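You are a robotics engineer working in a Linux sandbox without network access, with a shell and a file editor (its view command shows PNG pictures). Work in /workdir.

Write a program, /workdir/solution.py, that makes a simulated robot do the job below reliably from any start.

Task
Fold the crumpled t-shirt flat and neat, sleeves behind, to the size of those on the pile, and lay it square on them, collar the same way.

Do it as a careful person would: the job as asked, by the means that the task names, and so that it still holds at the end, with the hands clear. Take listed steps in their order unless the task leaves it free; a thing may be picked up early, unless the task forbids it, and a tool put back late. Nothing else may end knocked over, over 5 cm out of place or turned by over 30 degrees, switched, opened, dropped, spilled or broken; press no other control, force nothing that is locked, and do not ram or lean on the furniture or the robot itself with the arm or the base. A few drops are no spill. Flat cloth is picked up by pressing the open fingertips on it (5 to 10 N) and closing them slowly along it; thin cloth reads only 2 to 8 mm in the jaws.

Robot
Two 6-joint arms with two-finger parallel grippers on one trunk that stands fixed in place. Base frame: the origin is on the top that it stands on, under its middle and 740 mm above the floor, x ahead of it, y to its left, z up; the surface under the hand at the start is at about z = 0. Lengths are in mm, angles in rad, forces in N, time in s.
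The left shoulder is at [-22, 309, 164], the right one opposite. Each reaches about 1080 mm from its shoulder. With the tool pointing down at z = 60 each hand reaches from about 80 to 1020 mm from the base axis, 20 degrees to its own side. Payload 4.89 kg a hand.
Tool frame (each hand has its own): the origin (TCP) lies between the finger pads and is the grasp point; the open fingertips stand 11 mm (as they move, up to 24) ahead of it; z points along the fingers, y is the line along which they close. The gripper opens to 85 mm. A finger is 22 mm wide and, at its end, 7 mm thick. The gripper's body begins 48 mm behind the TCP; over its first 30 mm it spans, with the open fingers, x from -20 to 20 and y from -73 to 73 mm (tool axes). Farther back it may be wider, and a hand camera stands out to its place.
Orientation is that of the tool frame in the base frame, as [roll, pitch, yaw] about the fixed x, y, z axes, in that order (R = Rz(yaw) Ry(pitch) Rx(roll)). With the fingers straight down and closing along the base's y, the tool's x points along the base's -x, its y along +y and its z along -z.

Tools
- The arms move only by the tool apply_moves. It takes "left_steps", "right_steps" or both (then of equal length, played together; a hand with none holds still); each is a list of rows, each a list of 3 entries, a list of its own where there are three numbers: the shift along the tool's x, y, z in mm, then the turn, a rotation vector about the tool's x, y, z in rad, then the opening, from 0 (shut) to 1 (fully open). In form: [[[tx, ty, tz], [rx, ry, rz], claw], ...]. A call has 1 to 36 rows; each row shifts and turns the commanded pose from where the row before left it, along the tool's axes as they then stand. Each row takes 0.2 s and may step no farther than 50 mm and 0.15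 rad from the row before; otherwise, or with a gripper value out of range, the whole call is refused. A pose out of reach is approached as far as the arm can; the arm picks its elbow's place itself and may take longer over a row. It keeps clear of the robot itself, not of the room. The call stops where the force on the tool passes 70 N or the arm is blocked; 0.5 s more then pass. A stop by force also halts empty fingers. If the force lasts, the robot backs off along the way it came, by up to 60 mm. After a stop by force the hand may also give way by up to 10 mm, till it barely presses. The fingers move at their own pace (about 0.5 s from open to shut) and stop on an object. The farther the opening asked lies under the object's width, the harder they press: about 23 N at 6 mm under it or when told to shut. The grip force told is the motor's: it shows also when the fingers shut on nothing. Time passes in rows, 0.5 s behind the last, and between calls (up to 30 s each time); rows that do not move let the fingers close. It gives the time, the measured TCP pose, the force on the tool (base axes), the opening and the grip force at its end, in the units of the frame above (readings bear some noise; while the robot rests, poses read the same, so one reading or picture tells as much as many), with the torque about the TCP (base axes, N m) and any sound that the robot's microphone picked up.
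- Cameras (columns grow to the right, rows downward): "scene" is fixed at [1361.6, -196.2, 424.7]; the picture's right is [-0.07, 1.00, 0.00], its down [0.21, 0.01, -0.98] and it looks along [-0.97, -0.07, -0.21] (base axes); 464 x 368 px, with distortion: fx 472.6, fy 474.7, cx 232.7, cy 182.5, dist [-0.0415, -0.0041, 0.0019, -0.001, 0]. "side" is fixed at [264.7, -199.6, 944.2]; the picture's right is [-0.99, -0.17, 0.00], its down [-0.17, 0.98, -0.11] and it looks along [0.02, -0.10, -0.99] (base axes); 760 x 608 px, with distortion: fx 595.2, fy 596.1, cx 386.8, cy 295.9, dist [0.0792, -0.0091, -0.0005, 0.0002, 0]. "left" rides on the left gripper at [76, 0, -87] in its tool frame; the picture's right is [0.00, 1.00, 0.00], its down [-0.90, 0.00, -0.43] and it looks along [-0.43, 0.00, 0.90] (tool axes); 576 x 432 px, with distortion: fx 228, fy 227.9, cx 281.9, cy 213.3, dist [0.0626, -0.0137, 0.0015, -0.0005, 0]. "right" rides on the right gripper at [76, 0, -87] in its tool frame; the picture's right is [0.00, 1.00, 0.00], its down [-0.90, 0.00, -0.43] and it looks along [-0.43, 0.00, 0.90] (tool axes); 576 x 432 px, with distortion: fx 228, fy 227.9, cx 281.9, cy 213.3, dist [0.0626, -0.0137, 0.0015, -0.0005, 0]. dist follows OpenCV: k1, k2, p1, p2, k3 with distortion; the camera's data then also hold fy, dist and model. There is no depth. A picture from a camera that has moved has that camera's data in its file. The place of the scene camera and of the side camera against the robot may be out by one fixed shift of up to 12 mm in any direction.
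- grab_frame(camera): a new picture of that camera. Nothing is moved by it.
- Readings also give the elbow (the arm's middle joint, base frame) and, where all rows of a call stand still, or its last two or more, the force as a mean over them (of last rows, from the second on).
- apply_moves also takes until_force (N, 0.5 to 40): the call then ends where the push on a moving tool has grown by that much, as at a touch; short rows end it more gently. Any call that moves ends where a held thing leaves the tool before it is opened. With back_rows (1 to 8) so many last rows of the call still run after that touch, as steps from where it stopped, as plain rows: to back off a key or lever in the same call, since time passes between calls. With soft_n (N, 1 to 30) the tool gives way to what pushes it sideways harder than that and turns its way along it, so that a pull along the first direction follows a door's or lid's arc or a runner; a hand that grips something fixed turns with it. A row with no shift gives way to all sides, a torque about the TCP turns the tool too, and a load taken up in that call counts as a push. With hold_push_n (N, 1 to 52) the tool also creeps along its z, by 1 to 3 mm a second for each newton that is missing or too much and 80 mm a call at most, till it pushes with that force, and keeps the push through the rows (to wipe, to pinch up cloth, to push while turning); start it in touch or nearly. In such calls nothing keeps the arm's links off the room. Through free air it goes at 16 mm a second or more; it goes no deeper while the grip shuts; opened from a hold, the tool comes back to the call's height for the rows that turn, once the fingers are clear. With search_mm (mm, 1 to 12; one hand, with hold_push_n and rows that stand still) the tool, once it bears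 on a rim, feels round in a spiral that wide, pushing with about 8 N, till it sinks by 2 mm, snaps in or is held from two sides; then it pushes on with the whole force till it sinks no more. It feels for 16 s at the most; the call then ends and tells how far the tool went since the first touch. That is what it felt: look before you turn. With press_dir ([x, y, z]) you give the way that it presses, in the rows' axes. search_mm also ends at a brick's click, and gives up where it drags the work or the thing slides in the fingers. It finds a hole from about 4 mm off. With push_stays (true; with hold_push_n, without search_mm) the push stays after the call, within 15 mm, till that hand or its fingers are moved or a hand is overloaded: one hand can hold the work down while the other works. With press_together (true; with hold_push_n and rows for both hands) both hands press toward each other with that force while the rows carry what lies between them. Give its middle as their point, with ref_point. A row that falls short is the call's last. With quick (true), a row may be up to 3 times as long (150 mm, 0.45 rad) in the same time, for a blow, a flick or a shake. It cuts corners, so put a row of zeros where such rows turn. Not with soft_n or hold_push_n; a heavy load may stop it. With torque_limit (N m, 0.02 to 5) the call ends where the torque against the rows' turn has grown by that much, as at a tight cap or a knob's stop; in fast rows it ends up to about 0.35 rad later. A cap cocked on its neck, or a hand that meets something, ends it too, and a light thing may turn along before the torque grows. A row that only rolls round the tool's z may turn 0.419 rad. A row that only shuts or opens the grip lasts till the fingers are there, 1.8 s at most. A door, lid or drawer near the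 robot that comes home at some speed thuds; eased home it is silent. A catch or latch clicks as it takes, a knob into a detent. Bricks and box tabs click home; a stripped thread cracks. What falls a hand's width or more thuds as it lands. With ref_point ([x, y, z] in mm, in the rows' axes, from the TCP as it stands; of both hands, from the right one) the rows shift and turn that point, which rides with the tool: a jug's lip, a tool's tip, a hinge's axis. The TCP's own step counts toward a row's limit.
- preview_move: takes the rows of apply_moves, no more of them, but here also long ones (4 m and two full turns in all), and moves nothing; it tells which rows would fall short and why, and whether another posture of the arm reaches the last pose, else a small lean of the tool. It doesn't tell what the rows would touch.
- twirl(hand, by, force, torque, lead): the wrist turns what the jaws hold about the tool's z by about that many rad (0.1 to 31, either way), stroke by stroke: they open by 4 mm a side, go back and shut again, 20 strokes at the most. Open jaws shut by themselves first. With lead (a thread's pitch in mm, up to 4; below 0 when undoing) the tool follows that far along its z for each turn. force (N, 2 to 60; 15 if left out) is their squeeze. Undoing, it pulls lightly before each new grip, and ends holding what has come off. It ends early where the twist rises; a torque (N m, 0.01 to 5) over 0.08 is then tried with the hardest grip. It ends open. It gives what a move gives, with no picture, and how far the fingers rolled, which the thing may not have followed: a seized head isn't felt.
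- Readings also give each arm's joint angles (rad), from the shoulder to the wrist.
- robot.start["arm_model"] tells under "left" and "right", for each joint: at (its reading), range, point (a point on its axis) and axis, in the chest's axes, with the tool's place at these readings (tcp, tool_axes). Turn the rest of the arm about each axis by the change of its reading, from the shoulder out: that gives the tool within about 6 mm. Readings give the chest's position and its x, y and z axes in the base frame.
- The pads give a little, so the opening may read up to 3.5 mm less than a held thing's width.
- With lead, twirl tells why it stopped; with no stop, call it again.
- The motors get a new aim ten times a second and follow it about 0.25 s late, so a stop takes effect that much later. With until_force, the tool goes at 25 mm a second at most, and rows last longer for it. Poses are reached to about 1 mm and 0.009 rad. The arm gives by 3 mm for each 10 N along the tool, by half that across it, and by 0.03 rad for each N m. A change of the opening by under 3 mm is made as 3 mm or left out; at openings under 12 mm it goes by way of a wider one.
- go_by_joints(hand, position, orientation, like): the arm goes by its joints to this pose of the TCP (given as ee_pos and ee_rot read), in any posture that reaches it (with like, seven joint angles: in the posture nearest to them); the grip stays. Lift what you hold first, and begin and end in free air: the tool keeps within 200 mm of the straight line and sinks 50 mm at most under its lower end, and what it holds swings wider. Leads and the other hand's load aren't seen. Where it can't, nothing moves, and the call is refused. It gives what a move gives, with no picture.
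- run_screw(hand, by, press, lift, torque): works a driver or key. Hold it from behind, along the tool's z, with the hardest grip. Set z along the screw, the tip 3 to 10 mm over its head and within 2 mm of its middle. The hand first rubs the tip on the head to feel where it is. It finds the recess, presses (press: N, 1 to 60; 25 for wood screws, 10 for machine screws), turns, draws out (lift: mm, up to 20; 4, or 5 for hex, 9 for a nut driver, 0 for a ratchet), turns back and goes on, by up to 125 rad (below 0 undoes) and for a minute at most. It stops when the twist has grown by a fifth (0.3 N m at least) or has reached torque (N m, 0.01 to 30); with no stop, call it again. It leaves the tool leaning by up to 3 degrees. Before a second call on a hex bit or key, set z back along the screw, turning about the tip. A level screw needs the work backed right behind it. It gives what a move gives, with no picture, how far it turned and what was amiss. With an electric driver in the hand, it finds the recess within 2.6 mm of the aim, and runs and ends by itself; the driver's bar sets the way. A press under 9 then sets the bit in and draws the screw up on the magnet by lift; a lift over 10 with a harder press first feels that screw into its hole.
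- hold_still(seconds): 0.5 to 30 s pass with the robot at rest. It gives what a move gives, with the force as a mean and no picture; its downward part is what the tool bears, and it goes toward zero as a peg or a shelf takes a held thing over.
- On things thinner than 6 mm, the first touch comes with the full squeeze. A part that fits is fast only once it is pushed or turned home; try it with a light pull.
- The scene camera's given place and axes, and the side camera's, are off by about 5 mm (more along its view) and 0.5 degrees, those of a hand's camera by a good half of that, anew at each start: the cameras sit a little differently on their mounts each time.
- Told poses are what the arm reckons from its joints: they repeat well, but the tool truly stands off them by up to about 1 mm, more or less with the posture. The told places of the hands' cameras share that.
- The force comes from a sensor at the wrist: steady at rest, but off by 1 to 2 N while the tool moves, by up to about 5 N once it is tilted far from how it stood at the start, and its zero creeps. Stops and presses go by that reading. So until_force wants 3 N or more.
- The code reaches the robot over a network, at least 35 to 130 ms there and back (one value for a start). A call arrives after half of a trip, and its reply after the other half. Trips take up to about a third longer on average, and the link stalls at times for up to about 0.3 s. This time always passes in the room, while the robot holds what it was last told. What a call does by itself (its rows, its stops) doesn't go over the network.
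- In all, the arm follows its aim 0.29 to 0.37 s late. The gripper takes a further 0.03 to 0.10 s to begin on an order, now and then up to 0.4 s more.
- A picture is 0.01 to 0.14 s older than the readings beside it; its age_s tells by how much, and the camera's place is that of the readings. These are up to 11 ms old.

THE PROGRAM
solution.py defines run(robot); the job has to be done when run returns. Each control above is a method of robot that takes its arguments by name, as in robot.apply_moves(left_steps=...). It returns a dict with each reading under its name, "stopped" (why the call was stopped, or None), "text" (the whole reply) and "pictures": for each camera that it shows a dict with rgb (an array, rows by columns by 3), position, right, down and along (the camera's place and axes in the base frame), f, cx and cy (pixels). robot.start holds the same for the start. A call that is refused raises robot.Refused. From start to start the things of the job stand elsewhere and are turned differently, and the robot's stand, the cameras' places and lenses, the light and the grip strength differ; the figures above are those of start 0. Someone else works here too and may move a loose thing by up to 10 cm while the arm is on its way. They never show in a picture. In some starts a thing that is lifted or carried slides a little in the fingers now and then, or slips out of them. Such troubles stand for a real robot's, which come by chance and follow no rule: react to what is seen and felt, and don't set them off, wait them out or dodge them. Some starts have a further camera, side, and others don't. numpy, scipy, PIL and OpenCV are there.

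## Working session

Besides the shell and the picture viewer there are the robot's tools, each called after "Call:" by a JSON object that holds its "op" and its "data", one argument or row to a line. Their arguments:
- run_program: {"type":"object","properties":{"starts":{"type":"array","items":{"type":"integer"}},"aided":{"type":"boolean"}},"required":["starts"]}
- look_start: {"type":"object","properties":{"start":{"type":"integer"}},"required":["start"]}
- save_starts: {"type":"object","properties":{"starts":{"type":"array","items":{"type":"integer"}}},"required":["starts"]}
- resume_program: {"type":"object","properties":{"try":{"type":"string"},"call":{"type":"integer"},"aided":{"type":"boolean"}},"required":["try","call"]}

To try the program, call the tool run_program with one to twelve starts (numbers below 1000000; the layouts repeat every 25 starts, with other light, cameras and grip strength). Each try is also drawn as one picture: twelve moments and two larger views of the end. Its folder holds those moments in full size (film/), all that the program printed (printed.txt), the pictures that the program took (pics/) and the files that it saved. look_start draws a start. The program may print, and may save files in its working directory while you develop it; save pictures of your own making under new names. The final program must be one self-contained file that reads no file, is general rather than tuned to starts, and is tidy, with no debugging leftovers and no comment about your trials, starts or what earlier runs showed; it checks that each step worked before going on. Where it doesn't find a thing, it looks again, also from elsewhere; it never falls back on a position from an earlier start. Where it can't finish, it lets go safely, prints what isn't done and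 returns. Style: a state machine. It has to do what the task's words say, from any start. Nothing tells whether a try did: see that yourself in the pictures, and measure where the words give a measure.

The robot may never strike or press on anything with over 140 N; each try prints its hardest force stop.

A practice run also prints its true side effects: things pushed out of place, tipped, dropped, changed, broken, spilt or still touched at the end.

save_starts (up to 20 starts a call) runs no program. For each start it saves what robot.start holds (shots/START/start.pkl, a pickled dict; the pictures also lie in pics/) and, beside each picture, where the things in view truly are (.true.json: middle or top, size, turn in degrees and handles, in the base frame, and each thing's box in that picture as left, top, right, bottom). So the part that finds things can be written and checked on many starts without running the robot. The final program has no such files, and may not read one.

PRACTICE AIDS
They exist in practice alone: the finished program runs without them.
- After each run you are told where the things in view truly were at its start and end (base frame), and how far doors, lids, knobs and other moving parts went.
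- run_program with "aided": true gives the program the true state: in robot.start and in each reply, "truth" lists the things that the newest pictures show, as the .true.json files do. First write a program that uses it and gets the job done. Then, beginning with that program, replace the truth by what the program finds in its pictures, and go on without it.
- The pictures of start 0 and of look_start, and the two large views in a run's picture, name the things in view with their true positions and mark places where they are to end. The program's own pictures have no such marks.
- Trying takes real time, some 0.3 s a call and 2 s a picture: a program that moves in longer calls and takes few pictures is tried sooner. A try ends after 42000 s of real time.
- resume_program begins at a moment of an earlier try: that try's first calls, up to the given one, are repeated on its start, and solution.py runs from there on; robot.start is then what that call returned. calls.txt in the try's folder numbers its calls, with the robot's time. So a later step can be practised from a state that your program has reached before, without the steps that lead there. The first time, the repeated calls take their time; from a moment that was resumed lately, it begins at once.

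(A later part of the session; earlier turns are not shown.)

```bash
cd /workdir; cat src/core.py
```

```text
import math
from collections import namedtuple

import cv2
import numpy as np
from scipy.spatial.transform import Rotation

HANDS = ("left", "right")
QUARTER = math.pi / 2
UP = np.array([0.0, 0.0, 1.0])


# ---------------------------------------------------------------- geometry

def unit(v):
    v = np.asarray(v, float)
    return v / max(np.linalg.norm(v), 1e-9)


def dist(a, b):
    return float(np.linalg.norm(np.asarray(a, float)[:2] - np.asarray(b, float)[:2]))


def heading(v):
    return math.atan2(v[1], v[0])


def direction(angle):
    return np.array([math.cos(angle), math.sin(angle)])


def wrap(angle, period=2 * math.pi):
    return (angle + period / 2) % period - period / 2


def tool_axes(pose):
    """A pose is x, y, z, yaw and the lean (x, y) of the fingers out of straight down."""
    lean = Rotation.from_rotvec([pose[5], -pose[4], 0.0])
    return (lean * Rotation.from_euler("z", pose[3])).as_matrix() @ np.diag([-1.0, 1.0, -1.0])


def pose_of(position, axes, near_yaw):
    z = axes[:, 2]
    lean = unit(z[:2]) * math.acos(np.clip(-z[2], -1, 1))
    upright = Rotation.from_rotvec([-lean[1], lean[0], 0.0]).as_matrix() @ axes
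    yaw = near_yaw + wrap(heading(-upright[:, 0]) - near_yaw)
    return np.r_[position, yaw, lean]


def clearance(limbs, others):
    """The smallest gap between two sets of capsules."""
    (a, ra), (b, rb) = ((np.concatenate([np.linspace(p, q, 9) for p, q, _ in group]),
                         np.repeat([radius for _, _, radius in group], 9)) for group in (limbs, others))
    return float((np.linalg.norm(a[:, None] - b, axis=2) - ra[:, None] - rb).min())


# ---------------------------------------------------------------- the robot

class Stopped(Exception):
    """A move ended early: the cloth slipped out, or an arm met something."""


class Arm:
    """The build of one arm, its readings, and the pose and opening that it was last told."""
    UPPER, FORE, LINK, OFFSET, WRIST = 425.0, 392.0, 100.0, 133.0, 242.0
    NEAREST, SPAN, BACK = 280.0, 790.0, -160.0
    LEANS = np.array([(x, y) for x in range(-36, 37) for y in range(-36, 37) if math.hypot(x, y) <= 36]) * 0.04

    def __init__(self, name, start):
        self.name = name
        self.base = np.array(start["arm_model"][name]["point"][0]) + start["chest position"]
        self.side = np.sign(self.base[1])
        self.opening, self.holding = 1.0, False
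        self.read(start)
        self.pose = pose_of(self.position, self.turn, 0.0)

    def read(self, reply):
        self.position = np.array(reply[self.name + "_ee_pos"], float)
        self.turn = Rotation.from_euler("xyz", reply[self.name + "_ee_rot"]).as_matrix()
        self.force = np.array(reply[self.name + "_contact_force"], float)
        self.width = reply[self.name + "_width"]

    def plane(self, wrist):
        """The heading of the arm's plane, and how far along it a wrist place lies."""
        x, y = wrist[..., 0] - self.base[0], wrist[..., 1] - self.base[1]
        radius = np.maximum(np.hypot(x, y), self.OFFSET + 1)
        return np.arctan2(y, x) + self.side * np.arcsin(self.OFFSET / radius), np.sqrt(radius ** 2 - self.OFFSET ** 2)

    def rise(self, far, high):
        """The upper arm's slope that brings the forearm's end so far out and up."""
        span = np.hypot(far, high)
        bend = (self.UPPER ** 2 + span ** 2 - self.FORE ** 2) / (2 * self.UPPER * span)
        return np.arctan2(high, far) + np.arccos(np.clip(bend, -1, 1))

    def limbs(self, pose=None):
        """The arm as capsules (end, end, radius), as it stands or at a pose."""
        tcp, (x, y, z) = (self.position, self.turn.T) if pose is None else (pose[:3], tool_axes(pose).T)
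        base, wrist = self.base, tcp - self.WRIST * z
        ahead = np.r_[direction(self.plane(wrist)[0]), 0]
        out = self.side * np.cross(ahead, UP)
        link = self.side * unit(np.cross(out, z))
        knee = wrist - self.OFFSET * out - self.LINK * link
        rise = self.rise((knee - base) @ ahead, knee[2] - base[2])
        elbow = base + self.UPPER * (math.cos(rise) * ahead + math.sin(rise) * UP)
        return [(base * [1, 1, 0], base + 20 * UP, 78), (base, base + 163 * out, 68),
                (base + 138 * out, elbow + 138 * out, 60), (elbow + 163 * out, elbow + 7 * out, 68),
                (elbow + 7 * out, knee + 7 * out, 50), (knee - 13 * out, knee + self.OFFSET * out, 52),
                (wrist - 120 * link, wrist, 52), (wrist - 25 * z, tcp - 90 * z, 52),
                (tcp - 90 * z + 76 * x, tcp - 90 * z, 30), (tcp - 60 * z - 45 * y, tcp - 60 * z + 45 * y, 32),
                (tcp - 60 * z, tcp + 10 * z, 15 + self.width / 2)]

    def reaches(self, place, leans, slack=0.0):
        """For each lean of the tool, whether the arm gets to the place clear of its own base."""
        angle = np.maximum(np.linalg.norm(leans, axis=-1), 1e-6)
        z = np.stack([leans[..., 0] * np.sin(angle) / angle, leans[..., 1] * np.sin(angle) / angle, -np.cos(angle)], -1)
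        wrist = np.asarray(place, float) - self.WRIST * z
        plane, far = self.plane(wrist)
        ahead = z[..., 0] * np.cos(plane) + z[..., 1] * np.sin(plane)
        outward = np.arctan2(ahead, -z[..., 2])
        knee = far - self.LINK * np.cos(outward), wrist[..., 2] - self.base[2] - self.LINK * np.sin(outward)
        elbow = self.base[0] + self.UPPER * np.cos(self.rise(*knee)) * np.cos(plane) + np.minimum(163 * self.side * np.sin(plane), -25)
        nearest = self.NEAREST - np.interp(place[2], [300, 600], [0, 90])
        return ((np.hypot(far, self.OFFSET) > nearest - slack) & (np.hypot(*knee) < self.SPAN + slack)
                & (elbow > self.BACK - slack) & (np.hypot(ahead, z[..., 2]) > 0.45))

    def lean_for(self, place, along=None, prefer=(0.0, 0.0), slack=0.0):
        """The lean nearest to the preferred one, best along a given line, that reaches a place."""
        prefer = np.asarray(prefer, float)
        if self.reaches(place, prefer, slack):
            return prefer
        leans = self.LEANS[self.reaches(place, self.LEANS, slack)]
        if not len(leans):
            return unit(np.asarray(place[:2]) - self.base[:2]) * 1.2
        cost = np.linalg.norm(leans - prefer, axis=1)
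        if along is not None:
            cost += 2.5 * np.abs((leans - prefer) @ [-along[1], along[0]])
        return leans[np.argmin(cost)]

    def at(self, place, yaw=None, along=None, prefer=(0.0, 0.0)):
        return np.r_[place, self.pose[3] if yaw is None else yaw, self.lean_for(place, along, prefer)]

    def can_roll(self, pose):
        return abs(self.plane(pose[:3] - self.WRIST * tool_axes(pose)[:, 2])[0] - pose[3]) < 2.85

    def way(self, begin, end, count):
        """Evenly spaced poses from one to another, leaning where the straight way is out of reach."""
        poses = np.linspace(begin, end, count + 1)
        knots = np.linspace(begin, end, 7)
        if not all(self.reaches(knot[:3], knot[4:], 15.0) for knot in knots[1:-1]):
            for knot in knots[1:-1]:
                knot[4:] = self.lean_for(knot[:3], prefer=knot[4:], slack=5.0)
            for axis in (4, 5):
                poses[:, axis] = np.interp(np.linspace(0, 6, count + 1), range(7), knots[:, axis])
        return poses


class Rig:
    """Both arms: straight moves, the fingers and the hands' cameras."""

    def __init__(self, robot):
        self.robot = robot
        self.arm = {hand: Arm(hand, robot.start) for hand in HANDS}

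    def __getitem__(self, hand):
        return self.arm[hand]

    def play(self, rows, **options):
        """Runs one call; returns why it failed, if it did."""
        holders = [arm for arm in self.arm.values() if arm.holding and arm.opening == 0]
        reply = self.robot.apply_moves(**{hand + "_steps": r for hand, r in rows.items()}, **options)
        for arm in self.arm.values():
            arm.read(reply)
            arm.holding = arm.opening == 0 and arm.width > 1.15
        return reply["stopped"] or (None if all(arm.holding for arm in holders) else "the cloth slipped out")

    def resync(self, hands, always=False):
        for hand in hands:
            arm = self.arm[hand]
            if Rotation.from_matrix(arm.turn.T @ tool_axes(arm.pose)).magnitude() > 0.06:
                arm.pose = pose_of(arm.position, arm.turn, arm.pose[3])
            elif always or np.linalg.norm(arm.position - arm.pose[:3]) > 9:
                arm.pose = np.r_[arm.position, arm.pose[3:]]

    def tracks(self, paths, paces):
        """The poses of each row, the hands keeping step from one pose of their paths to the next."""
        track = {hand: [self.arm[hand].pose] for hand in paths}
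        most = 0.27 if max(paces) > 50 else 0.12
        for k, pace in enumerate(paces):
            ends = {hand: np.asarray(path[min(k, len(path) - 1)], float) for hand, path in paths.items()}
            least = max(np.linalg.norm((end - track[hand][-1])[:3]) / pace for hand, end in ends.items())
            for count in range(max(math.ceil(least), 1), 99):
                legs = {hand: self.arm[hand].way(track[hand][-1], end, count) for hand, end in ends.items()}
                steps = np.concatenate([np.diff(leg, axis=0) for leg in legs.values()])
                if np.hypot(steps[:, 3], np.linalg.norm(steps[:, 4:], axis=1)).max() < most:
                    break
            for hand, leg in legs.items():
                track[hand] += list(leg[1:])
        return track

    def room(self, paths):
        """The least gap between the two arms on their way through these poses."""
        track = self.tracks(paths, [60.0] * max(len(path) for path in paths.values()))
        count = len(next(iter(track.values())))
        limbs = [[arm.limbs(pose) for pose in track[hand][1:]] if hand in track else [arm.limbs()] * (count - 1)
                 for hand, arm in self.arm.items()]
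        return min(map(clearance, *limbs))

    def move(self, paths, pace=48.0, opening=None, **options):
        """Moves the hands together through their poses, at so many mm a row."""
        paces = np.broadcast_to(pace, max(len(path) for path in paths.values()))
        track, rows = self.tracks(paths, paces), {}
        for hand, poses in track.items():
            if opening is not None:
                self.arm[hand].opening = opening
            axes = [tool_axes(pose) for pose in poses]
            rows[hand] = [[(axes[i].T @ (poses[i + 1] - poses[i])[:3]).tolist(),
                           Rotation.from_matrix(axes[i].T @ axes[i + 1]).as_rotvec().tolist(), self.arm[hand].opening]
                          for i in range(len(poses) - 1)]
        if max(paces) > 50:
            options["quick"] = True
        for first in range(0, len(next(iter(rows.values()))), 36):
            stopped = self.play({hand: r[first:first + 36] for hand, r in rows.items()}, **options)
            for hand in paths:
                arm, poses = self.arm[hand], track[hand][first:first + 37]
                arm.pose = min(poses, key=lambda p: np.linalg.norm(p[:3] - arm.position)) if stopped else poses[-1]
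            self.resync(paths, always=bool(stopped))
            if stopped:
                raise Stopped(stopped)

    def fingers(self, hands, openings, **options):
        for hand in hands:
            self.arm[hand].opening = openings[-1]
        rows = [[[0, 0, 0], [0, 0, 0], float(opening)] for opening in openings]
        self.play({hand: rows for hand in hands}, **options)
        self.resync(hands, always=bool(options))

    def picture(self, camera):
        return View(self.robot.grab_frame(camera=camera)["pictures"][camera], camera, self.arm)


# ---------------------------------------------------------------- pictures

class View:
    """One picture of a hand's camera, with what of it is hidden by the robot."""

    def __init__(self, picture, camera, arms):
        self.rgb = np.asarray(picture["rgb"])
        self.place = np.array(picture["position"], float)
        self.axes = np.array([picture[k] for k in ("right", "down", "along")], float)
        self.focal = np.array([picture["f"], picture.get("fy", picture["f"])], float)
        self.centre = np.array([picture["cx"], picture["cy"]], float)
        self.lens = list(picture.get("dist", [0.0] * 5))
        self.clear = np.ones(self.rgb.shape[:2], np.uint8)
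        for hand, arm in arms.items():
            self.hide(arm.limbs()[:5] if hand == camera else arm.limbs())
        tips = arms[camera].position + 27 * arms[camera].turn[:, 2] + 14 * arms[camera].turn[:, 0]
        self.clear[int(self.project(tips)[1]):] = 0

    def hide(self, limbs):
        circle = np.array([direction(a) for a in np.linspace(0, 2 * math.pi, 12, endpoint=False)])
        for a, b, radius in limbs:
            for ball in np.linspace(a, b, int(np.linalg.norm(b - a) / 25) + 2):
                ray = ball - self.place
                far = np.linalg.norm(ray)
                if far < 1.1 * radius:
                    continue
                side = unit(np.cross(ray, self.axes[0] + 0.01))
                ring = ball + circle @ [side, np.cross(unit(ray), side)] * radius / math.sqrt(1 - (radius / far) ** 2)
                u, v, ok = self.project(ring)
                if ok.sum() >= 3:
                    cv2.fillConvexPoly(self.clear, cv2.convexHull(np.c_[u, v][ok].astype(np.int32)), 0)

    def project(self, points):
        local = (np.asarray(points, np.float32) - self.place.astype(np.float32)) @ self.axes.T.astype(np.float32)
        depth = np.maximum(local[..., 2], 1.0)
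        x, y = local[..., 0] / depth, local[..., 1] / depth
        r2 = np.minimum(x * x + y * y, 4.0)
        k1, k2, p1, p2, k3 = self.lens
        gain = 1 + r2 * (k1 + r2 * (k2 + r2 * k3))
        u = (x * gain + 2 * p1 * x * y + p2 * (r2 + 2 * x * x)) * float(self.focal[0]) + float(self.centre[0])
        v = (y * gain + 2 * p2 * x * y + p1 * (r2 + 2 * y * y)) * float(self.focal[1]) + float(self.centre[1])
        return u, v, (local[..., 2] > 1) & (x * x + y * y < 36)


class Plan:
    """Pictures laid together as seen from straight above, at one height; colours are relative to the table's."""
    LOW, HIGH, CELL = np.array([-100.0, -1020.0]), (800.0, 620.0), 2.0

    def __init__(self, views, z=4.0):
        xs, ys = (np.arange(a, b, self.CELL, dtype=np.float32) for a, b in zip(self.LOW, self.HIGH))
        grid = np.stack(np.broadcast_arrays(xs[:, None], ys[None, :], np.float32(z)), -1)
        self.xy = grid[..., :2]
        best = np.zeros(grid.shape[:2], np.float32)
        self.colour = np.zeros(grid.shape, np.float32)
        for view in views:
            u, v, ok = view.project(grid)
            u, v = np.where(ok, u, -9).astype(np.float32), v.astype(np.float32)
            seen = cv2.remap(view.clear, u, v, cv2.INTER_NEAREST) > 0
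            seen &= (u > 2) & (v > 2) & (u < view.rgb.shape[1] - 3) & (v < view.rgb.shape[0] - 3)
            if seen.sum() < 500:
                continue
            colour = cv2.remap(cv2.GaussianBlur(view.rgb.astype(np.float32), (0, 0), 0.6) + 6, u, v, cv2.INTER_LINEAR)
            samples = colour[seen][::7]
            colour /= np.median(samples[samples.sum(1) >= np.percentile(samples.sum(1), 75)], axis=0)
            ray = grid - view.place.astype(np.float32)
            worth = seen * np.abs(ray[..., 2]) * 1e6 / np.einsum("ijk,ijk->ij", ray, ray) ** 1.5
            better = worth > best
            best[better], self.colour[better] = worth[better], colour[better]
        self.seen = best > 0
        self.tint = np.log((self.colour[..., 2] + 1e-3) / (self.colour[..., 0] + 1e-3))
        self.blue = cv2.morphologyEx((self.tint > 0.5).astype(np.uint8), cv2.MORPH_OPEN, disc(1))

    def places(self, pixels):
        return self.LOW + np.asarray(pixels, float).reshape(-1, 2)[:, ::-1] * self.CELL

    def pixels(self, places):
        return np.round((np.asarray(places, float).reshape(-1, 2) - self.LOW)[:, ::-1] / self.CELL).astype(np.int32)

    def sample(self, image, places):
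        columns, rows = np.clip(self.pixels(places), 0, np.array(image.shape[1::-1]) - 1).T
        return image[rows, columns]

    def front_edge(self):
        """How far ahead the table ends: where the ground darkens most, in the median over its width."""
        light, ground = self.colour[..., 1], self.seen & (cv2.dilate(self.blue, disc(4)) == 0) & (self.xy[..., 0] > 300)
        fall = np.where(ground[:-6] & ground[6:], light[:-6] - light[6:], 0)
        columns = fall.max(0) > 0.15
        return float(np.median(self.xy[fall.argmax(0)[columns] + 3, 0, 0])) if columns.any() else math.inf


def disc(radius):
    return cv2.getStructuringElement(cv2.MORPH_ELLIPSE, (2 * radius + 1, 2 * radius + 1))


def signed_distance(inside):
    """The distance to a mask's border in cells, below zero within it."""
    within, without = (cv2.distanceTransform(m.astype(np.uint8), cv2.DIST_L2, 5) for m in (inside > 0, inside == 0))
    return np.where(inside > 0, 0.5 - within, without - 0.5).astype(np.float32)


def patches(mask, least):
    """The mask's connected parts with their holes filled, the largest first."""
    contours = cv2.findContours(mask.astype(np.uint8), cv2.RETR_EXTERNAL, cv2.CHAIN_APPROX_NONE)[0]
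    contours = sorted((c for c in contours if cv2.contourArea(c) * Plan.CELL ** 2 > least), key=cv2.contourArea)
    return [cv2.fillPoly(np.zeros(mask.shape, np.uint8), [c], 1) for c in contours[::-1]]


def rim(mask):
    return max(cv2.findContours(mask, cv2.RETR_EXTERNAL, cv2.CHAIN_APPROX_NONE)[0], key=len)[:, 0]
```

```bash
cd /workdir; cat src/see.py
```

```text
class Outline:
    """A t-shirt's outline, flat or folded down to a size: u across from the middle, v down from the collar's tips."""
    LENGTH, HALF, NECK = 660.0, 236.0, (0.0, 17.0)
    SIDE = np.array([(0, 17), (45, 12), (78, 0), (93, 18), (206, 68), (365, 185), (277, 307), (HALF, 283), (HALF, LENGTH)])
    CELL, LOW = 4.0, np.array([-1000.0, -700.0])
    AROUND = np.stack(np.meshgrid(*[[0, -1, 1]] * 3), -1).reshape(-1, 3) * [1 / 280, 1, 1]

    def __init__(self, width=None, length=LENGTH):
        side = self.SIDE if width is None else np.r_[self.SIDE[:4], [(width / 2, self.top(width / 2)), (width / 2, length)]]
        self.corners = np.r_[side, side[:0:-1] * [-1, 1]]
        inside = np.zeros((2000, 2000), np.uint8)
        cv2.fillPoly(inside, [np.round(self.corners - self.LOW).astype(np.int32)], 1)
        self.field = np.ascontiguousarray(signed_distance(inside)[::int(self.CELL), ::int(self.CELL)])

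    def outside(self, u, v):
        """How far points lie outside the outline; below zero within it."""
        column, row = (((np.atleast_2d(w) - low) / self.CELL).astype(np.float32) for w, low in zip((u, v), self.LOW))
        return cv2.remap(self.field, column, row, cv2.INTER_LINEAR, borderMode=cv2.BORDER_REPLICATE)

    @classmethod
    def top(cls, u):
        return float(np.interp(abs(u), cls.SIDE[:6, 0], cls.SIDE[:6, 1]))

    @staticmethod
    def material(poses, spots):
        """The (u, v) of spots; a pose is the shirt's turn and the (u, v) of the spots' origin."""
        turn, u, v = (np.reshape(poses, (-1, 3))[:, k, None].astype(np.float32) for k in range(3))
        a, b = np.asarray(spots, np.float32).reshape(-1, 2).T
        return u + b * np.cos(turn) + a * np.sin(turn), v + b * np.sin(turn) - a * np.cos(turn)

    @staticmethod
    def spots(pose, points):
        du, dv = (np.reshape(points, (-1, 2)) - pose[1:]).T
        return np.c_[du * math.sin(pose[0]) - dv * math.cos(pose[0]), du * math.cos(pose[0]) + dv * math.sin(pose[0])]

    def settle(self, pose, spots, weights, stiffness=0.0, steps=(8, 6, 4, 3, 2, 1, 1)):
        """The pose near a given one that best lays the outline on spots of a border."""
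        first = pose
        for step in steps:
            tries = pose + self.AROUND * step
            costs = np.minimum(np.abs(self.outside(*self.material(tries, spots))), 10 + 2 * step) @ weights
            pose = tries[np.argmin(costs / weights.sum() + stiffness * np.abs(tries - first) @ [280, 1, 1])]
        return pose


class Frame:
    """Axes on the table: a along a line, b to its right."""

    def __init__(self, origin, along):
        self.origin, self.along = np.asarray(origin, float), unit(along)
        self.across, self.stretch = self.along[::-1] * [1, -1], 1.0

    def local(self, places):
        return (np.reshape(places, (-1, 2)) - self.origin) @ np.array([self.along / self.stretch, self.across]).T

    def world(self, spots):
        return self.origin + np.reshape(spots, (-1, 2)) @ np.array([self.along * self.stretch, self.across])


class Sight:
    """What one look shows of the loose shirt: where it lies, and where the table is bare."""

    def __init__(self, plan, cloth, known):
        self.plan, self.cloth = plan, cloth
        self.bare = known & (1 - cloth)
        self.gap = signed_distance(cloth) * plan.CELL
        self.middle = plan.xy[cloth > 0].mean(0)
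        self.rim = plan.places(rim(cloth))
        self.border = self.rim[plan.sample(cv2.erode(known | cloth, disc(3)), self.rim) > 0]
        self.area = float(cloth.sum()) * plan.CELL ** 2

    def depth(self, places):
        return -self.plan.sample(self.gap, places)

    def inward(self, place, depth):
        """The nearest place that lies so deep within the cloth, and the way in."""
        deep = self.plan.xy[self.gap <= -min(depth, -self.gap.min())]
        grip = deep[np.argmin(np.linalg.norm(deep - place, axis=1))].astype(float)
        cloth = self.plan.xy[self.cloth > 0]
        return grip, heading(cloth[np.linalg.norm(cloth - grip, axis=1) < 90].mean(0) - place)

    def print_area(self, corners):
        """How much print shows on the cloth within some corners."""
        zone = cv2.fillConvexPoly(np.zeros_like(self.cloth), self.plan.pixels(corners), 1) > 0
        return float((zone & (self.gap < -8) & (self.plan.tint < 0.5) & self.plan.seen).sum()) * self.plan.CELL ** 2


FLAT = Outline()
Grip = namedtuple("Grip", "point place half cost")


class Lay:
    """The outline fitted to a shirt that lies folded over once, along the line that it was held by."""
    MIRROR, STRETCHES = np.array([[1, 1], [1, -1]]), (0.97, 0.985, 1.0, 1.015, 1.03, 1.045)

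    def __init__(self, sight, held, points=None):
        """held are the places where the hands let go, points the (u, v) that they held, if known."""
        self.sight, self.points = sight, None if points is None else np.abs(points)
        self.crease = self.find_crease(held)
        sparse = np.zeros(sight.cloth.shape, bool)
        sparse[::18, ::18] = True
        groups = [sight.border[::max(1, len(sight.border) // 130)], sight.plan.xy[sparse & (sight.gap < -12)],
                  sight.plan.xy[sparse & (sight.bare > 0) & (sight.gap > 12) & (sight.gap < 170)]]
        groups = [spots[spots[:, 1] > 18] for spots in map(self.crease.local, groups)]
        self.kind = np.concatenate([np.full(len(spots), k) for k, spots in enumerate(groups)])
        self.spots = np.concatenate(groups)
        self.held = self.crease.local(held) * [1, 0]
        nearest = np.linalg.norm(self.spots[:, None] - self.held, axis=2).min(1)
        weights = np.interp(nearest, [60, 200], [0.3 if points is None else 0.8, 1.0]) * np.array([1.0, 0.5, 0.5])[self.kind]
        self.weights = (weights / max(weights[self.kind == 0].sum(), 1)).astype(np.float32)
        self.halves, self.misfit = self.search() if len(groups[0]) > 20 else (np.zeros((2, 3)), 9.0)
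        self.collar = None
        collar, support = self.fitted(Outline.NECK, range(-60, 61, 15), 0.0)
        if support > 0.65:
            self.collar = collar

    def find_crease(self, held):
        crease = Frame(np.mean(held, axis=0), np.subtract(*held))
        for band in (70, 25, 10):
            a, b = crease.local(self.sight.border).T
            on = (np.abs(a) < dist(*held) / 2 - 50) & (np.abs(b) < band)
            if on.sum() > 30:
                slope, offset = np.polyfit(a[on], b[on], 1)
                crease = Frame(crease.origin + offset * crease.across, crease.along + slope * crease.across)
        return crease

    def misfits(self, halves, stretch, cap, step=1):
        """How badly each pair of poses, for the half as it lies and the half folded over, explains the sight."""
        spots, kind = self.spots[::step] / [stretch, 1], self.kind[::step]
        out = np.minimum(*(FLAT.outside(*FLAT.material(halves[:, k], spots * self.MIRROR[k])) for k in (0, 1)))
        wrong = np.maximum(out * (kind != 2), -out * (kind != 1))
        u, v = FLAT.material(halves.mean(1), self.held)
        off = FLAT.outside(u, v) if self.points is None else np.hypot(u - self.points[:, 0], v - self.points[:, 1]) - 15
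        loose = np.clip(off - 30, 0, 100).sum(1)
        apart = np.abs(halves[:, 0] - halves[:, 1]) @ [280, 1, 1]
        return np.minimum(wrong, cap) @ self.weights[::step] * step / cap + loose / 400 + apart / 1000 + abs(stretch - 1) / 2

    def refine(self, halves, stretch, rounds):
        moves = np.concatenate([Outline.AROUND[:, None] * np.array(which)[:, None] for which in ((1, 1), (1, 0), (0, 1))])
        for step, cap, keep in rounds:
            tries = halves[:keep, None] + moves * step
            costs = self.misfits(tries.reshape(-1, 2, 3), stretch, cap).reshape(len(tries), -1)
            halves = tries[range(len(tries)), costs.argmin(1)][np.argsort(costs.min(1))]
        return float(costs.min()), stretch, halves

    def search(self):
        """Tries all poses coarsely, then refines the best with the shirt a little longer or shorter."""
        grid = np.meshgrid(np.radians(np.arange(-180, 180, 6)), np.arange(0, 250, 25), np.arange(50, 660, 25))
        halves = np.stack(grid, -1).reshape(-1, 1, 3).repeat(2, axis=1)
        halves = halves[np.argsort(self.misfits(halves, 1.0, 45, 2))]
        halves = self.refine(halves, 1.0, ((14, 40, 120), (12, 35, 100), (10, 30, 70), (8, 30, 50)))[2]
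        rounds = ((12, 25, 24), (8, 25, 16), (8, 25, 10), (6, 25, 8), (4, 25, 5), (4, 25, 3), (2, 25, 2), (2, 25, 1), (1, 25, 1))
        misfit, self.crease.stretch, halves = min(self.refine(halves, stretch, rounds) for stretch in self.STRETCHES)
        self.held[:, 0] /= self.crease.stretch
        return halves[0], misfit

    def half_of(self, point):
        return int(sum(FLAT.spots(pose, point)[0, 1] for pose in self.halves) < 0)

    def place(self, point, pose=None):
        half = self.half_of(point)
        return self.crease.world(FLAT.spots(self.halves[half] if pose is None else pose, point) * self.MIRROR[half])[0]

    def fitted(self, point, shifts=(0,), stiffness=0.06):
        """The pose by the border round one point alone, and how much of that border bears it out."""
        half = self.half_of(point)
        by_collar = self.collar is not None and point[1] < 200 and half == self.half_of(Outline.NECK)
        pose = self.collar if by_collar else self.halves[half]
        centre = FLAT.spots(pose, point)[0]
        spots = self.crease.local(self.sight.border)
        spots = spots[spots[:, 1] > 18] * self.MIRROR[half] - centre
        if len(spots) == 0:
            return pose, 0.0
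        weights = np.exp(-(np.sum(spots ** 2, axis=1) / 140 ** 2) ** 2) + 1e-6
        poses = [FLAT.settle(np.r_[pose[0], point] + [0, shift, 0], spots, weights, stiffness) for shift in shifts]
        off = np.abs(FLAT.outside(*FLAT.material(poses, spots)))
        best = np.argmin(np.minimum(off, 12) @ weights)
        return np.r_[poses[best][0], np.ravel(FLAT.material(poses[best], -centre))], (off[best] < 7) @ weights * Plan.CELL / 250

    def locate(self, point):
        pose, support = self.fitted(point)
        return self.place(point, pose), support

    def grip(self, point):
        """A pinch at a point of the shirt, if nothing but that part of it would be caught."""
        place, support = self.locate(point)
        a, b = self.crease.local(place)[0]
        other = 1 - self.half_of(point)
        clear = FLAT.outside(*FLAT.material(self.halves[other], [a, b] * self.MIRROR[other]))[0, 0]
        if b < 40 or clear < (-6 if point[1] < 200 else 14) or support < 0.35 or self.sight.depth(place)[0] < 4:
            return None
        return Grip(point, place, 1 - other, 60 * max(0.0, 0.7 - support) + 0.7 * max(0.0, 16 - clear))

    def end_grips(self):
        """Pinches at the two ends of the crease, where the hands let go."""
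        points = np.array(FLAT.material(self.halves.mean(0), self.held))[:, 0].T
        return [Grip(point, self.sight.inward(place, 12)[0], self.half_of(point), 90.0)
                for point, place in zip(points, self.crease.world(self.held))]

    def downward(self, half):
        """The heading from the collar to the hem, on one half."""
        return heading(np.subtract(*self.crease.world(FLAT.spots(self.halves[half], [(0, 1), (0, 0)]) * self.MIRROR[half])))

    def lies_lengthwise(self):
        """Whether the crease runs down one side of the shirt, with the collar to the right."""
        return self.misfit < 0.45 and abs(wrap(self.halves[0, 0] - math.pi)) < 0.35 and abs(self.halves[:, 1].mean()) > 70

    def far_side(self):
        return 1 if self.halves[:, 1].mean() < 0 else -1

    def creases(self):
        """How far from the shirt's middle a lengthwise crease runs, at the hem and at the shoulder."""
        hem, top = (self.fitted(point)[0] for point in ((self.far_side() * Outline.HALF, Outline.LENGTH), Outline.NECK))
        return np.array([abs(u - (v - at) * math.tan(turn)) for (turn, u, at), v in ((hem, 640), (top, 60))])

    def shows_print(self):
        chest = [self.place((u, v), self.halves[self.half_of((0, v))]) for u, v in ((-90, 130), (90, 130), (90, 290), (-90, 290))]
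        return self.sight.print_area(chest) > 100


class Packet:
    """A folded shirt's silhouette: its size, and axes with a from the collar's tips to the far end."""

    def __init__(self, sight, along=None):
        middle, sides, angle = cv2.minAreaRect(sight.rim.astype(np.float32))
        ways = [direction(math.radians(angle) + k * QUARTER) for k in range(4)]
        ways = ways[int(sides[0] < sides[1])::2] if along is None else [max(ways, key=lambda way: way @ along)]
        self.misfit, self.frame, self.width, self.length = min((self.fit(sight, middle, way) for way in ways), key=lambda f: f[0])
        self.border = self.frame.local(sight.border)
        a, b = self.border.T
        self.bulge = float(max(np.abs(b).max() - self.width / 2, a.max() - self.length, -a.min()))

    def corners(self, end, inset):
        """The two spots on one end's edge that lie so far in from the sides, the one at +b first."""
        spots = []
        for way in (1, -1):
            a, b = self.border.T * np.array([[1], [way]])
            away = np.abs(a - end) - (Outline.top(self.width / 2) if end == 0 else 0)
            across = np.median(b[(b > self.width / 4) & (away > 20) & (away < 70)]) - inset
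            nearest = np.argsort(np.abs(b[away < 70] - across))[:7]
            spots.append((np.median(a[away < 70][nearest]), way * across))
        return np.array(spots)

    @staticmethod
    def fit(sight, middle, way):
        frame = Frame(middle, way)
        for _ in range(2):
            a, b = frame.local(sight.border).T
            lines = [np.polyfit(a[on], b[on], 1) for on in
                     ((side * b > 0.3 * np.ptp(b)) & (a > a.min() + 70) & (a < a.max() - 25) for side in (1, -1))]
            slope, offset = np.mean(lines, axis=0)
            frame = Frame(frame.origin + offset * frame.across, frame.along + slope * frame.across)
        width = float(lines[0][1] - lines[1][1])
        a, b = frame.local(sight.border).T
        top = a < a.min() + 70
        top &= np.abs(b) < width / 2 - 15
        shoulders = np.median(a[top] - [Outline.top(u) for u in b[top]])
        length = float(np.median(a[(a > a.max() - 50) & (np.abs(b) < width / 2 - 25)]) - shoulders)
        frame = Frame(frame.origin + shoulders * frame.along, frame.along)
        a, b = frame.local(sight.border).T
        return float(np.abs(Outline(width, length).outside(b, a)).mean()), frame, width, length
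```

```bash
cd /workdir; cat src/job.py
```

```text
# ---------------------------------------------------------------- the job

class GiveUp(Exception):
    """The job cannot be finished."""


class Job:
    """A state machine: each state does one step, checks it and returns the next state.

    The shirt is hung from two grips and dragged over the table's edge, till it lies on its face with the collar to
    the right and the near side folded in. Then the far side is turned in, the hem is laid on the shoulders, and the
    packet is hung by that end and laid on the pile the other way up."""
    LOOKOUT = {"left": (300, -80, 560), "right": (330, -580, 560)}
    ASIDE = {"left": (420, 300, 450), "right": (430, -600, 330)}
    OPENING, PRESS = 0.42, 7.0
    TWO_LAYERS, FOUR_LAYERS, BOTH_ENDS = 2.55, 4.6, 7.3
    NEAR_LINE, SKEW = (172.0, -420.0), 0.11
    EDGE_IN, SIDE_IN = 21.0, 20.0
    BOTH_HALVES = 643.0
    MOST_STEPS = 60

    def __init__(self, robot):
        self.rig = Rig(robot)
        self.left, self.right = self.rig["left"], self.rig["right"]
        self.edge = self.pile_patch = self.pile = self.pile_top = None
        self.sight = self.lay = self.packet = None
        self.tip = self.grips = self.poses = self.span = self.held = self.line = self.half_span = None
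        self.face_up = None

    def run(self, state=None):
        state = state or self.find_pile
        for _ in range(self.MOST_STEPS):
            try:
                state = state()
            except Stopped:
                state = self.recover
            if state is None:
                return
        raise GiveUp("it took too many attempts")

    # ---- looking

    def go(self, places, yaw=0.0):
        """Lifts empty hands and takes them to places, by a way round where they would meet."""
        paths = {}
        for hand, place in places.items():
            arm = self.rig[hand]
            here = arm.pose[:3]
            clear = np.r_[here[:2] + 0.3 * (np.array(place[:2]) - here[:2]), max(here[2], 200)]
            paths[hand] = [arm.at(np.r_[here[:2], max(here[2], 85)], prefer=arm.pose[4:]), arm.at(clear), arm.at(place, yaw)]
            if here[2] > 180:
                paths[hand] = paths[hand][2:]
        plans = [paths]
        if len(paths) == 2:
            first = {hand: path[:-2] for hand, path in paths.items()}
            wide = {hand: first[hand] + [self.outward(hand), path[-1]] for hand, path in paths.items()}
            plans += [wide] + [{**paths, hand: wide[hand]} for hand in HANDS]
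            plans += [{**wide, hand: (first[hand] or [self.rig[hand].pose]) * 3 + paths[hand]} for hand in HANDS]
        self.rig.move(self.roomiest(plans), pace=95)

    def outward(self, hand):
        arm = self.rig[hand]
        return arm.at([max(arm.pose[0], 380), arm.pose[1] + 90 * arm.side, max(arm.pose[2], 200)])

    def roomiest(self, plans):
        rooms = []
        for plan in plans:
            rooms.append(self.rig.room(plan))
            if rooms[-1] > 35:
                break
        return plans[int(np.argmax(rooms))]

    def views(self, places):
        self.go(places)
        return [self.rig.picture(hand) for hand in places]

    def folded_patches(self, plan):
        """The blue patches that look like a folded shirt, the squarest first."""
        found = []
        for patch in patches(plan.blue & (plan.xy[..., 0] < self.edge + 25), 60000):
            sides = cv2.minAreaRect(rim(patch))[1]
            found.append((patch.sum() / (sides[0] * sides[1]), max(sides) / min(sides), patch))
        return [patch for fill, aspect, patch in sorted(found, key=lambda f: -f[0]) if fill > 0.86 and aspect < 1.7]

    def see_shirt(self, views, z, right_of=math.inf):
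        """What lies on the table beside the pile, taken to be at some height."""
        plan = Plan(views, z)
        was = plan.xy[self.pile_patch > 0].mean(0)
        for patch in self.folded_patches(plan):
            if dist(plan.xy[patch > 0].mean(0), was) < 150 and abs(patch.sum() / self.pile_patch.sum() - 1) < 0.12:
                self.pile_patch = patch
        beyond = plan.xy[..., 0] - self.edge
        on_table = (beyond < -16) | ((beyond < 6) & ((plan.blue > 0) | (plan.colour[..., 1] > 0.78)))
        known = plan.seen & on_table & (plan.xy[..., 1] < right_of) & (cv2.dilate(self.pile_patch, disc(6)) == 0)
        found = patches(plan.blue & known, 3000)
        return Sight(plan, found[0], known.astype(np.uint8)) if found else None

    def measure_pile(self):
        """Feels for the pile's height and takes its outline from above."""
        middle = Plan([]).xy[self.pile_patch > 0].mean(0)
        if self.pile_top is None:
            spot = middle + [40, -30]
            self.go({"left": [*spot, 130]})
            try:
                self.rig.move({"left": [self.left.at([*spot, 100]), self.left.at([*spot, 20])]}, pace=[48, 10], until_force=3.0)
            except Stopped:
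                pass
            self.pile_top = self.left.position[2] - 11
        plan = Plan(self.views({"left": [middle[0] + 20, middle[1] - 20, 530]}), 0.4 * self.pile_top)
        found = [patch for patch in self.folded_patches(plan) if dist(plan.xy[patch > 0].mean(0), middle) < 150]
        if found:
            self.pile = Packet(Sight(plan, found[0], plan.seen.astype(np.uint8)))
        return bool(found)

    # ---- handling

    def pinch_pose(self, hand, place, yaw, z=30.0):
        return self.rig[hand].at([*place, z], yaw, along=direction(yaw))

    def tip_pose(self, hand, place, inward):
        pose = self.pinch_pose(hand, place, wrap(inward + 1.0, math.pi) - 1.0)
        return pose if self.rig[hand].can_roll(pose) else self.pinch_pose(hand, place, pose[3] + math.pi * -np.sign(pose[3]))

    def approach(self, poses):
        """The ways down to some poses: straight, or in low from farther out where the arms would meet."""
        straight = {hand: [pose + [0, 0, lift, 0, 0, 0] for lift in (130, 24, 0)] for hand, pose in poses.items()}
        low = {hand: [self.rig[hand].at([max(pose[0], 340), pose[1], 110], pose[3]), pose + [0, 0, 50, 0, 0, 0], pose]
               for hand, pose in poses.items()}
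        return self.roomiest([straight, low])

    def pinch(self, poses, least=TWO_LAYERS, opening=OPENING):
        """Presses the open fingertips on the cloth and shuts them along it, again where they catch too little."""
        hands = list(poses)
        self.rig.move(self.approach(poses), pace=[95, 55, 12], opening=opening)
        for attempt in range(3):
            if attempt:
                opening += 0.06
                paths = {}
                for hand in hands:
                    pose = self.rig[hand].pose
                    deeper = np.r_[self.sight.inward(pose[:2], self.sight.depth(pose[:2])[0] + 6)[0], pose[2:]]
                    paths[hand] = [place + [0, 0, lift, 0, 0, 0] for place, lift in ((pose, 1), (pose, 2), (pose, 25), (deeper, 25), (deeper, 3))]
                self.rig.move(paths, pace=25, opening=opening)
            self.rig.fingers(hands, [opening] * 3 + [*np.linspace(opening, 0, round(opening / 0.09) + 1)], hold_push_n=self.PRESS + attempt)
            hands = [hand for hand in hands if self.rig[hand].width < least]
            if not hands:
                break
        if all(self.rig[hand].holding for hand in poses):
            return True
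        self.let_go(poses)
        return False

    def let_go(self, hands=HANDS):
        self.watch()
        self.rig.fingers(hands, [self.OPENING])

    def watch(self):
        pass

    def sweep(self, pairs, pace):
        self.rig.move(dict(zip(HANDS, zip(*pairs))), pace=pace)

    def lengthwise(self, left, right):
        """Poses for hands that hold the shirt along the table's edge."""
        return [arm.at(place, -QUARTER, along=(1, 0)) for arm, place in ((self.left, left), (self.right, right))]

    def crosswise(self, frame, a, z):
        """Poses for hands that hold the two corners of one end, on a line across some axes."""
        along = wrap(heading(frame.along) - 2.0) + 2.0
        return [arm.at([*frame.world([a, way * self.half_span])[0], z], along + roll, along=frame.across)
                for arm, way, roll in ((self.left, 1, -3 * QUARTER), (self.right, -1, -QUARTER))]

    def pinch_corners(self, spots, least, opening=OPENING):
        left, right = self.packet.frame.world(spots)
        self.line, self.half_span = Frame((left + right) / 2, (left - right)[::-1] * [-1, 1]), dist(left, right) / 2
        caught = self.pinch(dict(zip(HANDS, self.crosswise(self.line, 0, 30))), least, opening)
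        self.half_span = dist(self.left.pose, self.right.pose) / 2 + 3
        return caught

    def stretch(self, most):
        """Draws the hands apart until the cloth between them is taut."""
        for _ in range(7):
            left, right = self.left.pose[:3], self.right.pose[:3]
            tension, span = (self.right.force - self.left.force)[:2] @ unit((left - right)[:2]) / 2, dist(left, right)
            if 3.3 < tension < 11 or (tension < 11 and span > most - 5):
                return
            step = np.array([0, -18 if tension >= 11 else min(24 if tension < 2.3 else 13, (most - span) / 2), 0])
            self.sweep([self.lengthwise(left + step, right - step)], 48)

    # ---- choosing grips

    def side_poses(self, hem, top):
        """The poses that pinch the hem and a shoulder across the shirt's length, if the arms can take them together."""
        line = wrap(heading(hem.place - top.place) - QUARTER)
        if max(top.place[0], hem.place[0]) > self.edge - 20 or hem.place[1] < -400 or dist(top.place, hem.place) < 300 or abs(line) > 1.6:
            return None
        poses = {hand: self.pinch_pose(hand, grip.place, np.clip(wrap(self.lay.downward(grip.half) - QUARTER), -1.5, 1.5) - QUARTER)
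                 for hand, grip in zip(HANDS, (hem, top))}
        if any(np.linalg.norm(pose[4:]) > 0.65 or not self.rig[hand].can_roll(pose) for hand, pose in poses.items()):
            return None
        return poses if self.rig.room(self.approach(poses)) > 25 else None

    def choose_side(self):
        """Picks the best pinches on one shoulder and on the hem below it: on the line of the fold, if it lies open."""
        lay, fold, corner, pairs = self.lay, self.pile.width / 2 + 3, np.array([Outline.HALF, Outline.LENGTH]), []
        lengthwise = lay.lies_lengthwise()
        for side in [lay.far_side()] if lengthwise else (1, -1):
            tops = [(u, Outline.top(u) + self.EDGE_IN) for u in (fold, fold - 30, 175, 205, 250, 300)]
            hems = [(u, Outline.LENGTH - self.EDGE_IN) for u in (216, 200, 180, fold, fold - 30)] + [(216, v) for v in (600, 560, 520)]
            tops, hems = ([grip for grip in (lay.grip(np.array([side * u, v])) for u, v in points) if grip] for points in (tops, hems))
            for grip in [] if lengthwise else lay.end_grips():
                if dist(grip.point, corner * [side, 1]) < 75:
                    hems.append(grip)
                elif side * grip.point[0] > 100 and grip.point[1] < Outline.top(grip.point[0]) + 50:
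                    tops.append(grip)
            for top in tops:
                for hem in hems:
                    best = np.array([fold if lengthwise else 216, Outline.LENGTH])
                    off = abs(abs(top.point[0]) - fold) + np.abs(best - np.abs(hem.point)).sum()
                    pairs.append(((top.cost + hem.cost) * (0.2 if lengthwise else 1.0) + 0.6 * off, hem, top))
        for _, hem, top in sorted(pairs, key=lambda pair: pair[0]):
            self.grips, self.poses = (hem, top), self.side_poses(hem, top)
            if self.poses:
                return True
        return False

    def choose_tip(self):
        """Picks where to draw the shirt out by: a corner of its hem if one shows, else what sticks out most."""
        sight, places = self.sight, []
        if self.lay and self.lay.misfit < 0.62:
            grips = [self.lay.grip(np.array([u, Outline.LENGTH - 12])) for u in (12 - Outline.HALF, Outline.HALF - 12)]
            places = [grip.place for grip in sorted(filter(None, grips), key=lambda grip: grip.cost)]
        reach = self.lay.crease.local(sight.rim)[:, 1] if self.lay else np.linalg.norm(sight.rim - sight.middle, axis=1)
        for place in places + list(sight.rim[np.argsort(-reach)][::12]):
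            place, inward = sight.inward(place, 19 if self.lay else 26)
            self.tip = self.tip_pose("right", place, inward)
            if place[0] < self.edge - 15 and place[1] < 160 and np.linalg.norm(self.tip[4:]) < 0.45 and dist(place, (0, 0)) > 170:
                return
        raise GiveUp("the shirt lies out of reach")

    # ---- states: from a heap to a flat shirt

    def find_pile(self):
        for places in (self.LOOKOUT, {"left": (380, 200, 560), "right": (330, -760, 560)}):
            plan = Plan(self.views(places), 0.0)
            self.edge = plan.front_edge()
            found = self.folded_patches(plan)
            if found:
                self.pile_patch = found[0]
                break
        else:
            raise GiveUp("the pile was not found")
        if plan.xy[self.pile_patch > 0].mean(0)[1] < 100 or self.edge > 640:
            raise GiveUp("the pile or the table's free edge lies where both hands cannot work")
        return self.survey if self.measure_pile() else self.find_pile

    def survey(self):
        """Looks at the shirt and decides what to do with it."""
        held, self.held = self.held, None
        expected, self.face_up = self.face_up, None
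        self.sight = self.see_shirt(self.views(self.LOOKOUT), 4.0 if held else 20.0)
        if self.sight is None:
            self.sight = self.see_shirt(self.views({"left": (200, 0, 560), "right": (250, -780, 560)}), 20.0)
        if self.sight is None:
            raise GiveUp("the shirt is not on the table")
        self.lay = lay = Lay(self.sight, *held) if held else None
        if lay and lay.lies_lengthwise():
            self.face_up = lay.shows_print() or bool(expected)
            if expected is False and not self.face_up and np.abs(lay.creases() - self.pile.width / 2).max() < 24:
                return self.fold_far_side
        if lay and lay.misfit < 0.52 and self.choose_side():
            return self.take_side
        self.face_up = None
        self.choose_tip()
        return self.draw_out

    def draw_out(self):
        """Takes a tip of the shirt with the right hand."""
        self.go({"left": self.ASIDE["left"], "right": [*self.tip[:2], 300]}, self.tip[3] / 2)
        return self.lay_rope if self.pinch({"right": self.tip}, 2.0) else self.survey

    def lay_rope(self):
        """Hangs the shirt from the right hand and lays it down as a rope: its tail is the part farthest from the grip."""
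        right = self.right
        rise = np.r_[(right.pose[:2] + [400, -300]) / 2, max(right.pose[2], 380)]
        self.rig.move({"left": [self.left.at(self.ASIDE["left"])],
                       "right": [right.at(rise), right.at([420, -690, 860], -QUARTER)]}, pace=80)
        self.rig.move({"right": [right.at([405, -650, 760]), right.at([380, -60, 170]), right.at([380, 10, 40])]}, pace=60)
        self.let_go(["right"])
        return self.take_ends

    def take_ends(self):
        """Pinches the rope's head with the left hand and its tail with the right."""
        head = self.right.pose[:2]
        self.sight = sight = self.see_shirt(self.views(self.LOOKOUT), 10.0)
        if sight is None:
            return self.survey
        tail = sight.rim[np.argmax(np.linalg.norm(sight.rim - head, axis=1))]
        head = sight.rim[np.argmax(np.linalg.norm(sight.rim - tail, axis=1))]
        poses = {}
        for hand, end in zip(HANDS, (head, tail)):
            place, inward = sight.inward(end, 17 if hand == "right" else 13)
            poses[hand] = self.tip_pose(hand, np.minimum(place, (self.edge - 18, math.inf)), inward)
        if poses["left"][1] < max(poses["right"][1] + 300, -400) or not self.pinch(poses, 2.0):
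            return self.survey
        self.span, self.grips = (dist(*poses.values()) + 10, 800), None
        return self.spread

    def take_side(self):
        """Pinches the hem and a shoulder on one side of the shirt."""
        hem, top = self.grips
        if not self.pinch(self.poses):
            self.held = self.lay.crease.world(self.lay.held), self.lay.points
            self.face_up = self.face_up or None
            return self.survey
        length, apart = dist(top.point, hem.point), dist(top.place, hem.place)
        self.span = (apart + 12, apart + 30) if abs(length - apart) < 25 else (length - 5, length + 58)
        self.face_up = None if self.face_up is None else not self.face_up
        return self.spread

    def spread(self):
        """Hangs the shirt from both hands beyond the table's edge, and drags it back over the edge to lie flat."""
        span, most = self.span
        beyond, last = self.edge + 85, self.face_up is False
        hung = [np.array([beyond - 30, -350 + way * span / 2, 570]) for way in (1, -1)]
        rise = [arm.at([*(0.75 * arm.pose[:2] + 0.25 * place[:2]), 260], 0.75 * arm.pose[3] - 0.25 * QUARTER)
                for arm, place in zip((self.left, self.right), hung)]
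        self.sweep([rise, self.lengthwise(*hung)], 75)
        self.stretch(most)
        span = dist(self.left.pose, self.right.pose)
        line = Frame(self.NEAR_LINE, direction(QUARTER + (-self.SKEW if last else self.SKEW)))
        first = 250 if last else span / 2 + 30
        ends = line.world([(first, 0), (first + 5 - span, 0)])
        outside = [np.array([beyond, ends[0, 1] + (-35 if last else 35) - back]) for back in (0, span)]
        self.sweep([self.lengthwise(*([*place, 490] for place in outside)),
                    self.lengthwise(*([*(place - [20, 0]), 70] for place in outside)),
                    self.lengthwise(*([*(end + 90 * line.across), 44] for end in ends)),
                    self.lengthwise(*([*(end + 20 * line.across), 38] for end in ends)),
                    self.lengthwise(*([*end, 37] for end in ends))], [70, 70, 42 if last else 52, 24, 10])
        self.let_go()
        self.held = ends, self.grips and np.abs([grip.point for grip in self.grips])
        return self.survey

    # ---- states: folding

    def fold_far_side(self):
        """The shirt lies on its face with the near side folded in: turns the far side and its sleeve over."""
        lay, side, crease = self.lay, self.lay.far_side(), self.lay.crease
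        corners = (lay.locate(np.array([side * u, Outline.LENGTH - self.EDGE_IN]))[0] for u in range(220, 150, -4))
        sleeves = (lay.locate(np.array([side * u, Outline.top(u) + 30]))[0] for u in range(310, 200, -7))
        places = [next((place for place in row if place[0] < self.edge - 18), None) for row in (corners, sleeves)]
        if any(place is None for place in places) or not self.pinch(
                {hand: self.pinch_pose(hand, place, heading(-crease.along)) for hand, place in zip(HANDS, places)}):
            self.held = crease.world(lay.held), lay.points
            self.face_up = None
            return self.survey
        width = self.pile.width - 2 + 0.4 * (lay.creases()[1] - self.pile.width / 2)
        paths = {}
        for arm in (self.left, self.right):
            end = crease.world(crease.local(arm.pose[:2]) * [1, -1] + [7 * arm.side, 2 * width + 22])[0]
            back = arm.pose[:2] - end
            paths[arm.name] = [arm.at([*(end + back * (1 + math.cos(t)) / 2), 38 + 0.42 * np.linalg.norm(back) * math.sin(t)],
                                      prefer=unit(back) * 0.45 * t / math.pi) for t in np.linspace(0, math.pi, 6)[1:]]
        self.rig.move(paths, pace=35)
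        self.let_go()
        self.face_up = None
        return self.take_hem

    def take_hem(self):
        """Checks the long strip that the shirt now is, and pinches the two corners of its hem."""
        self.sight = self.see_shirt(self.views(self.LOOKOUT), 8.0)
        self.packet = strip = Packet(self.sight, self.lay.crease.along)
        if not self.is_neat(Outline.LENGTH + 8):
            return self.survey
        if not self.pinch_corners(strip.corners(strip.length, self.SIDE_IN) - [self.EDGE_IN, 0], self.FOUR_LAYERS):
            return self.take_hem
        return self.fold_across

    def is_neat(self, length):
        packet = self.packet
        return abs(packet.width - self.pile.width) < 22 and packet.bulge < 22 and abs(packet.length - length) < 24

    def fold_across(self):
        """Draws the strip to the middle of the table, its collar trailing, and lays the hem back on the shoulders."""
        turn = Frame((self.edge - 150, 170), (0, 1))
        self.sweep([self.crosswise(Frame(self.line.origin + [25, 0], self.line.along), 15, 110), self.crosswise(turn, -270, 260),
                    self.crosswise(turn, 0, 300), self.crosswise(turn, -130, 310)], [30, 40, 40, 35])
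        self.sight = self.see_shirt([self.rig.picture(hand) for hand in HANDS], 8.0, right_of=-110)
        collar = Packet(self.sight, turn.along).frame
        axis = Frame(collar.origin, collar.along + unit(turn.origin - collar.origin))
        length = self.pile.length - 6
        radius = self.BOTH_HALVES - length - self.EDGE_IN
        arc = [(t, radius * (1 - 0.08 * math.sin(2 * t))) for t in np.linspace(0, QUARTER, 7)[1:]]
        self.sweep([self.crosswise(axis, length - r * math.sin(t), 42 + r * math.cos(t)) for t, r in arc], [35] * 5 + [24])
        self.let_go()
        self.line = axis
        return self.take_packet

    def take_packet(self):
        """Checks the packet that the shirt now is, and pinches its shoulders and the hem that lies on them."""
        middle = self.line.world([self.pile.length / 2, 0])[0]
        self.go({"left": [*middle, 450], "right": self.ASIDE["right"]})
        self.measure_pile()
        self.sight = self.see_shirt(self.views({"left": [middle[0] + 20, middle[1], 530]}), 10.0)
        self.packet = packet = Packet(self.sight, self.line.along)
        if not self.is_neat(self.pile.length):
            return self.survey
        spots = packet.corners(0, self.SIDE_IN + 2)
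        outer, inner = spots[:, 0].mean() + 6, 2 * packet.length - self.BOTH_HALVES + 20
        gap = np.clip(inner - outer, 42, 58)
        self.below_collar = max(outer + gap / 2, inner - gap / 2)
        spots[:, 0] = self.below_collar
        if not self.pinch_corners(spots, self.BOTH_ENDS, gap / 85):
            return self.take_packet
        return self.stack

    def stack(self):
        """Hangs the packet over the pile's far end and lays it down, face up and the collar last."""
        pile, line = self.pile, self.line
        over = Frame(pile.frame.origin, -pile.frame.along)
        hang = self.packet.length - self.below_collar
        goal = (pile.length - self.packet.length) / 2 + self.below_collar
        fold, high = goal + hang, self.pile_top + hang + 8
        between = Frame((line.world([200, 0])[0] + over.world([-fold, 0])[0]) / 2, line.along + over.along)
        self.sweep([self.crosswise(line, 25, 130), self.crosswise(line, 110, 270), self.crosswise(line, 220, high + 45),
                    self.crosswise(between, 0, high + 45), self.crosswise(over, -fold, high + 40),
                    self.crosswise(over, -fold - 25, high + 25)], [30, 40, 40, 35, 35, 12])
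        self.watch()
        way = ((fold + 25, high), (fold - 25, high - 25), (fold - 80, high - 70), (goal + 55, self.pile_top + 70), (goal, self.pile_top + 40))
        self.sweep([self.crosswise(over, -a, z) for a, z in way], [15, 20, 25, 28, 16])
        self.let_go()
        return self.inspect

    def inspect(self):
        middle = self.pile.frame.world([self.pile.length / 2, 0])[0]
        self.go({"left": [middle[0] + 20, middle[1] - 20, 530], "right": [470, -150, 330]})
        self.rig.picture("left")
        return None

    def recover(self):
        """After a slip or a stop: whatever is still held goes back on the table."""
        self.held = self.face_up = None
        if self.right.holding:
            self.let_go(["left"])
            self.go({"left": self.ASIDE["left"]})
            return self.lay_rope
        self.let_go(["right"])
        if self.left.holding:
            self.go({"right": self.ASIDE["right"]})
            left = self.left
            self.rig.move({"left": [left.at([*left.pose[:2], max(left.pose[2], 420)]), left.at([400, -20, 780]), left.at([380, -330, 130])]}, pace=60)
        self.let_go(["left"])
        return self.survey
```

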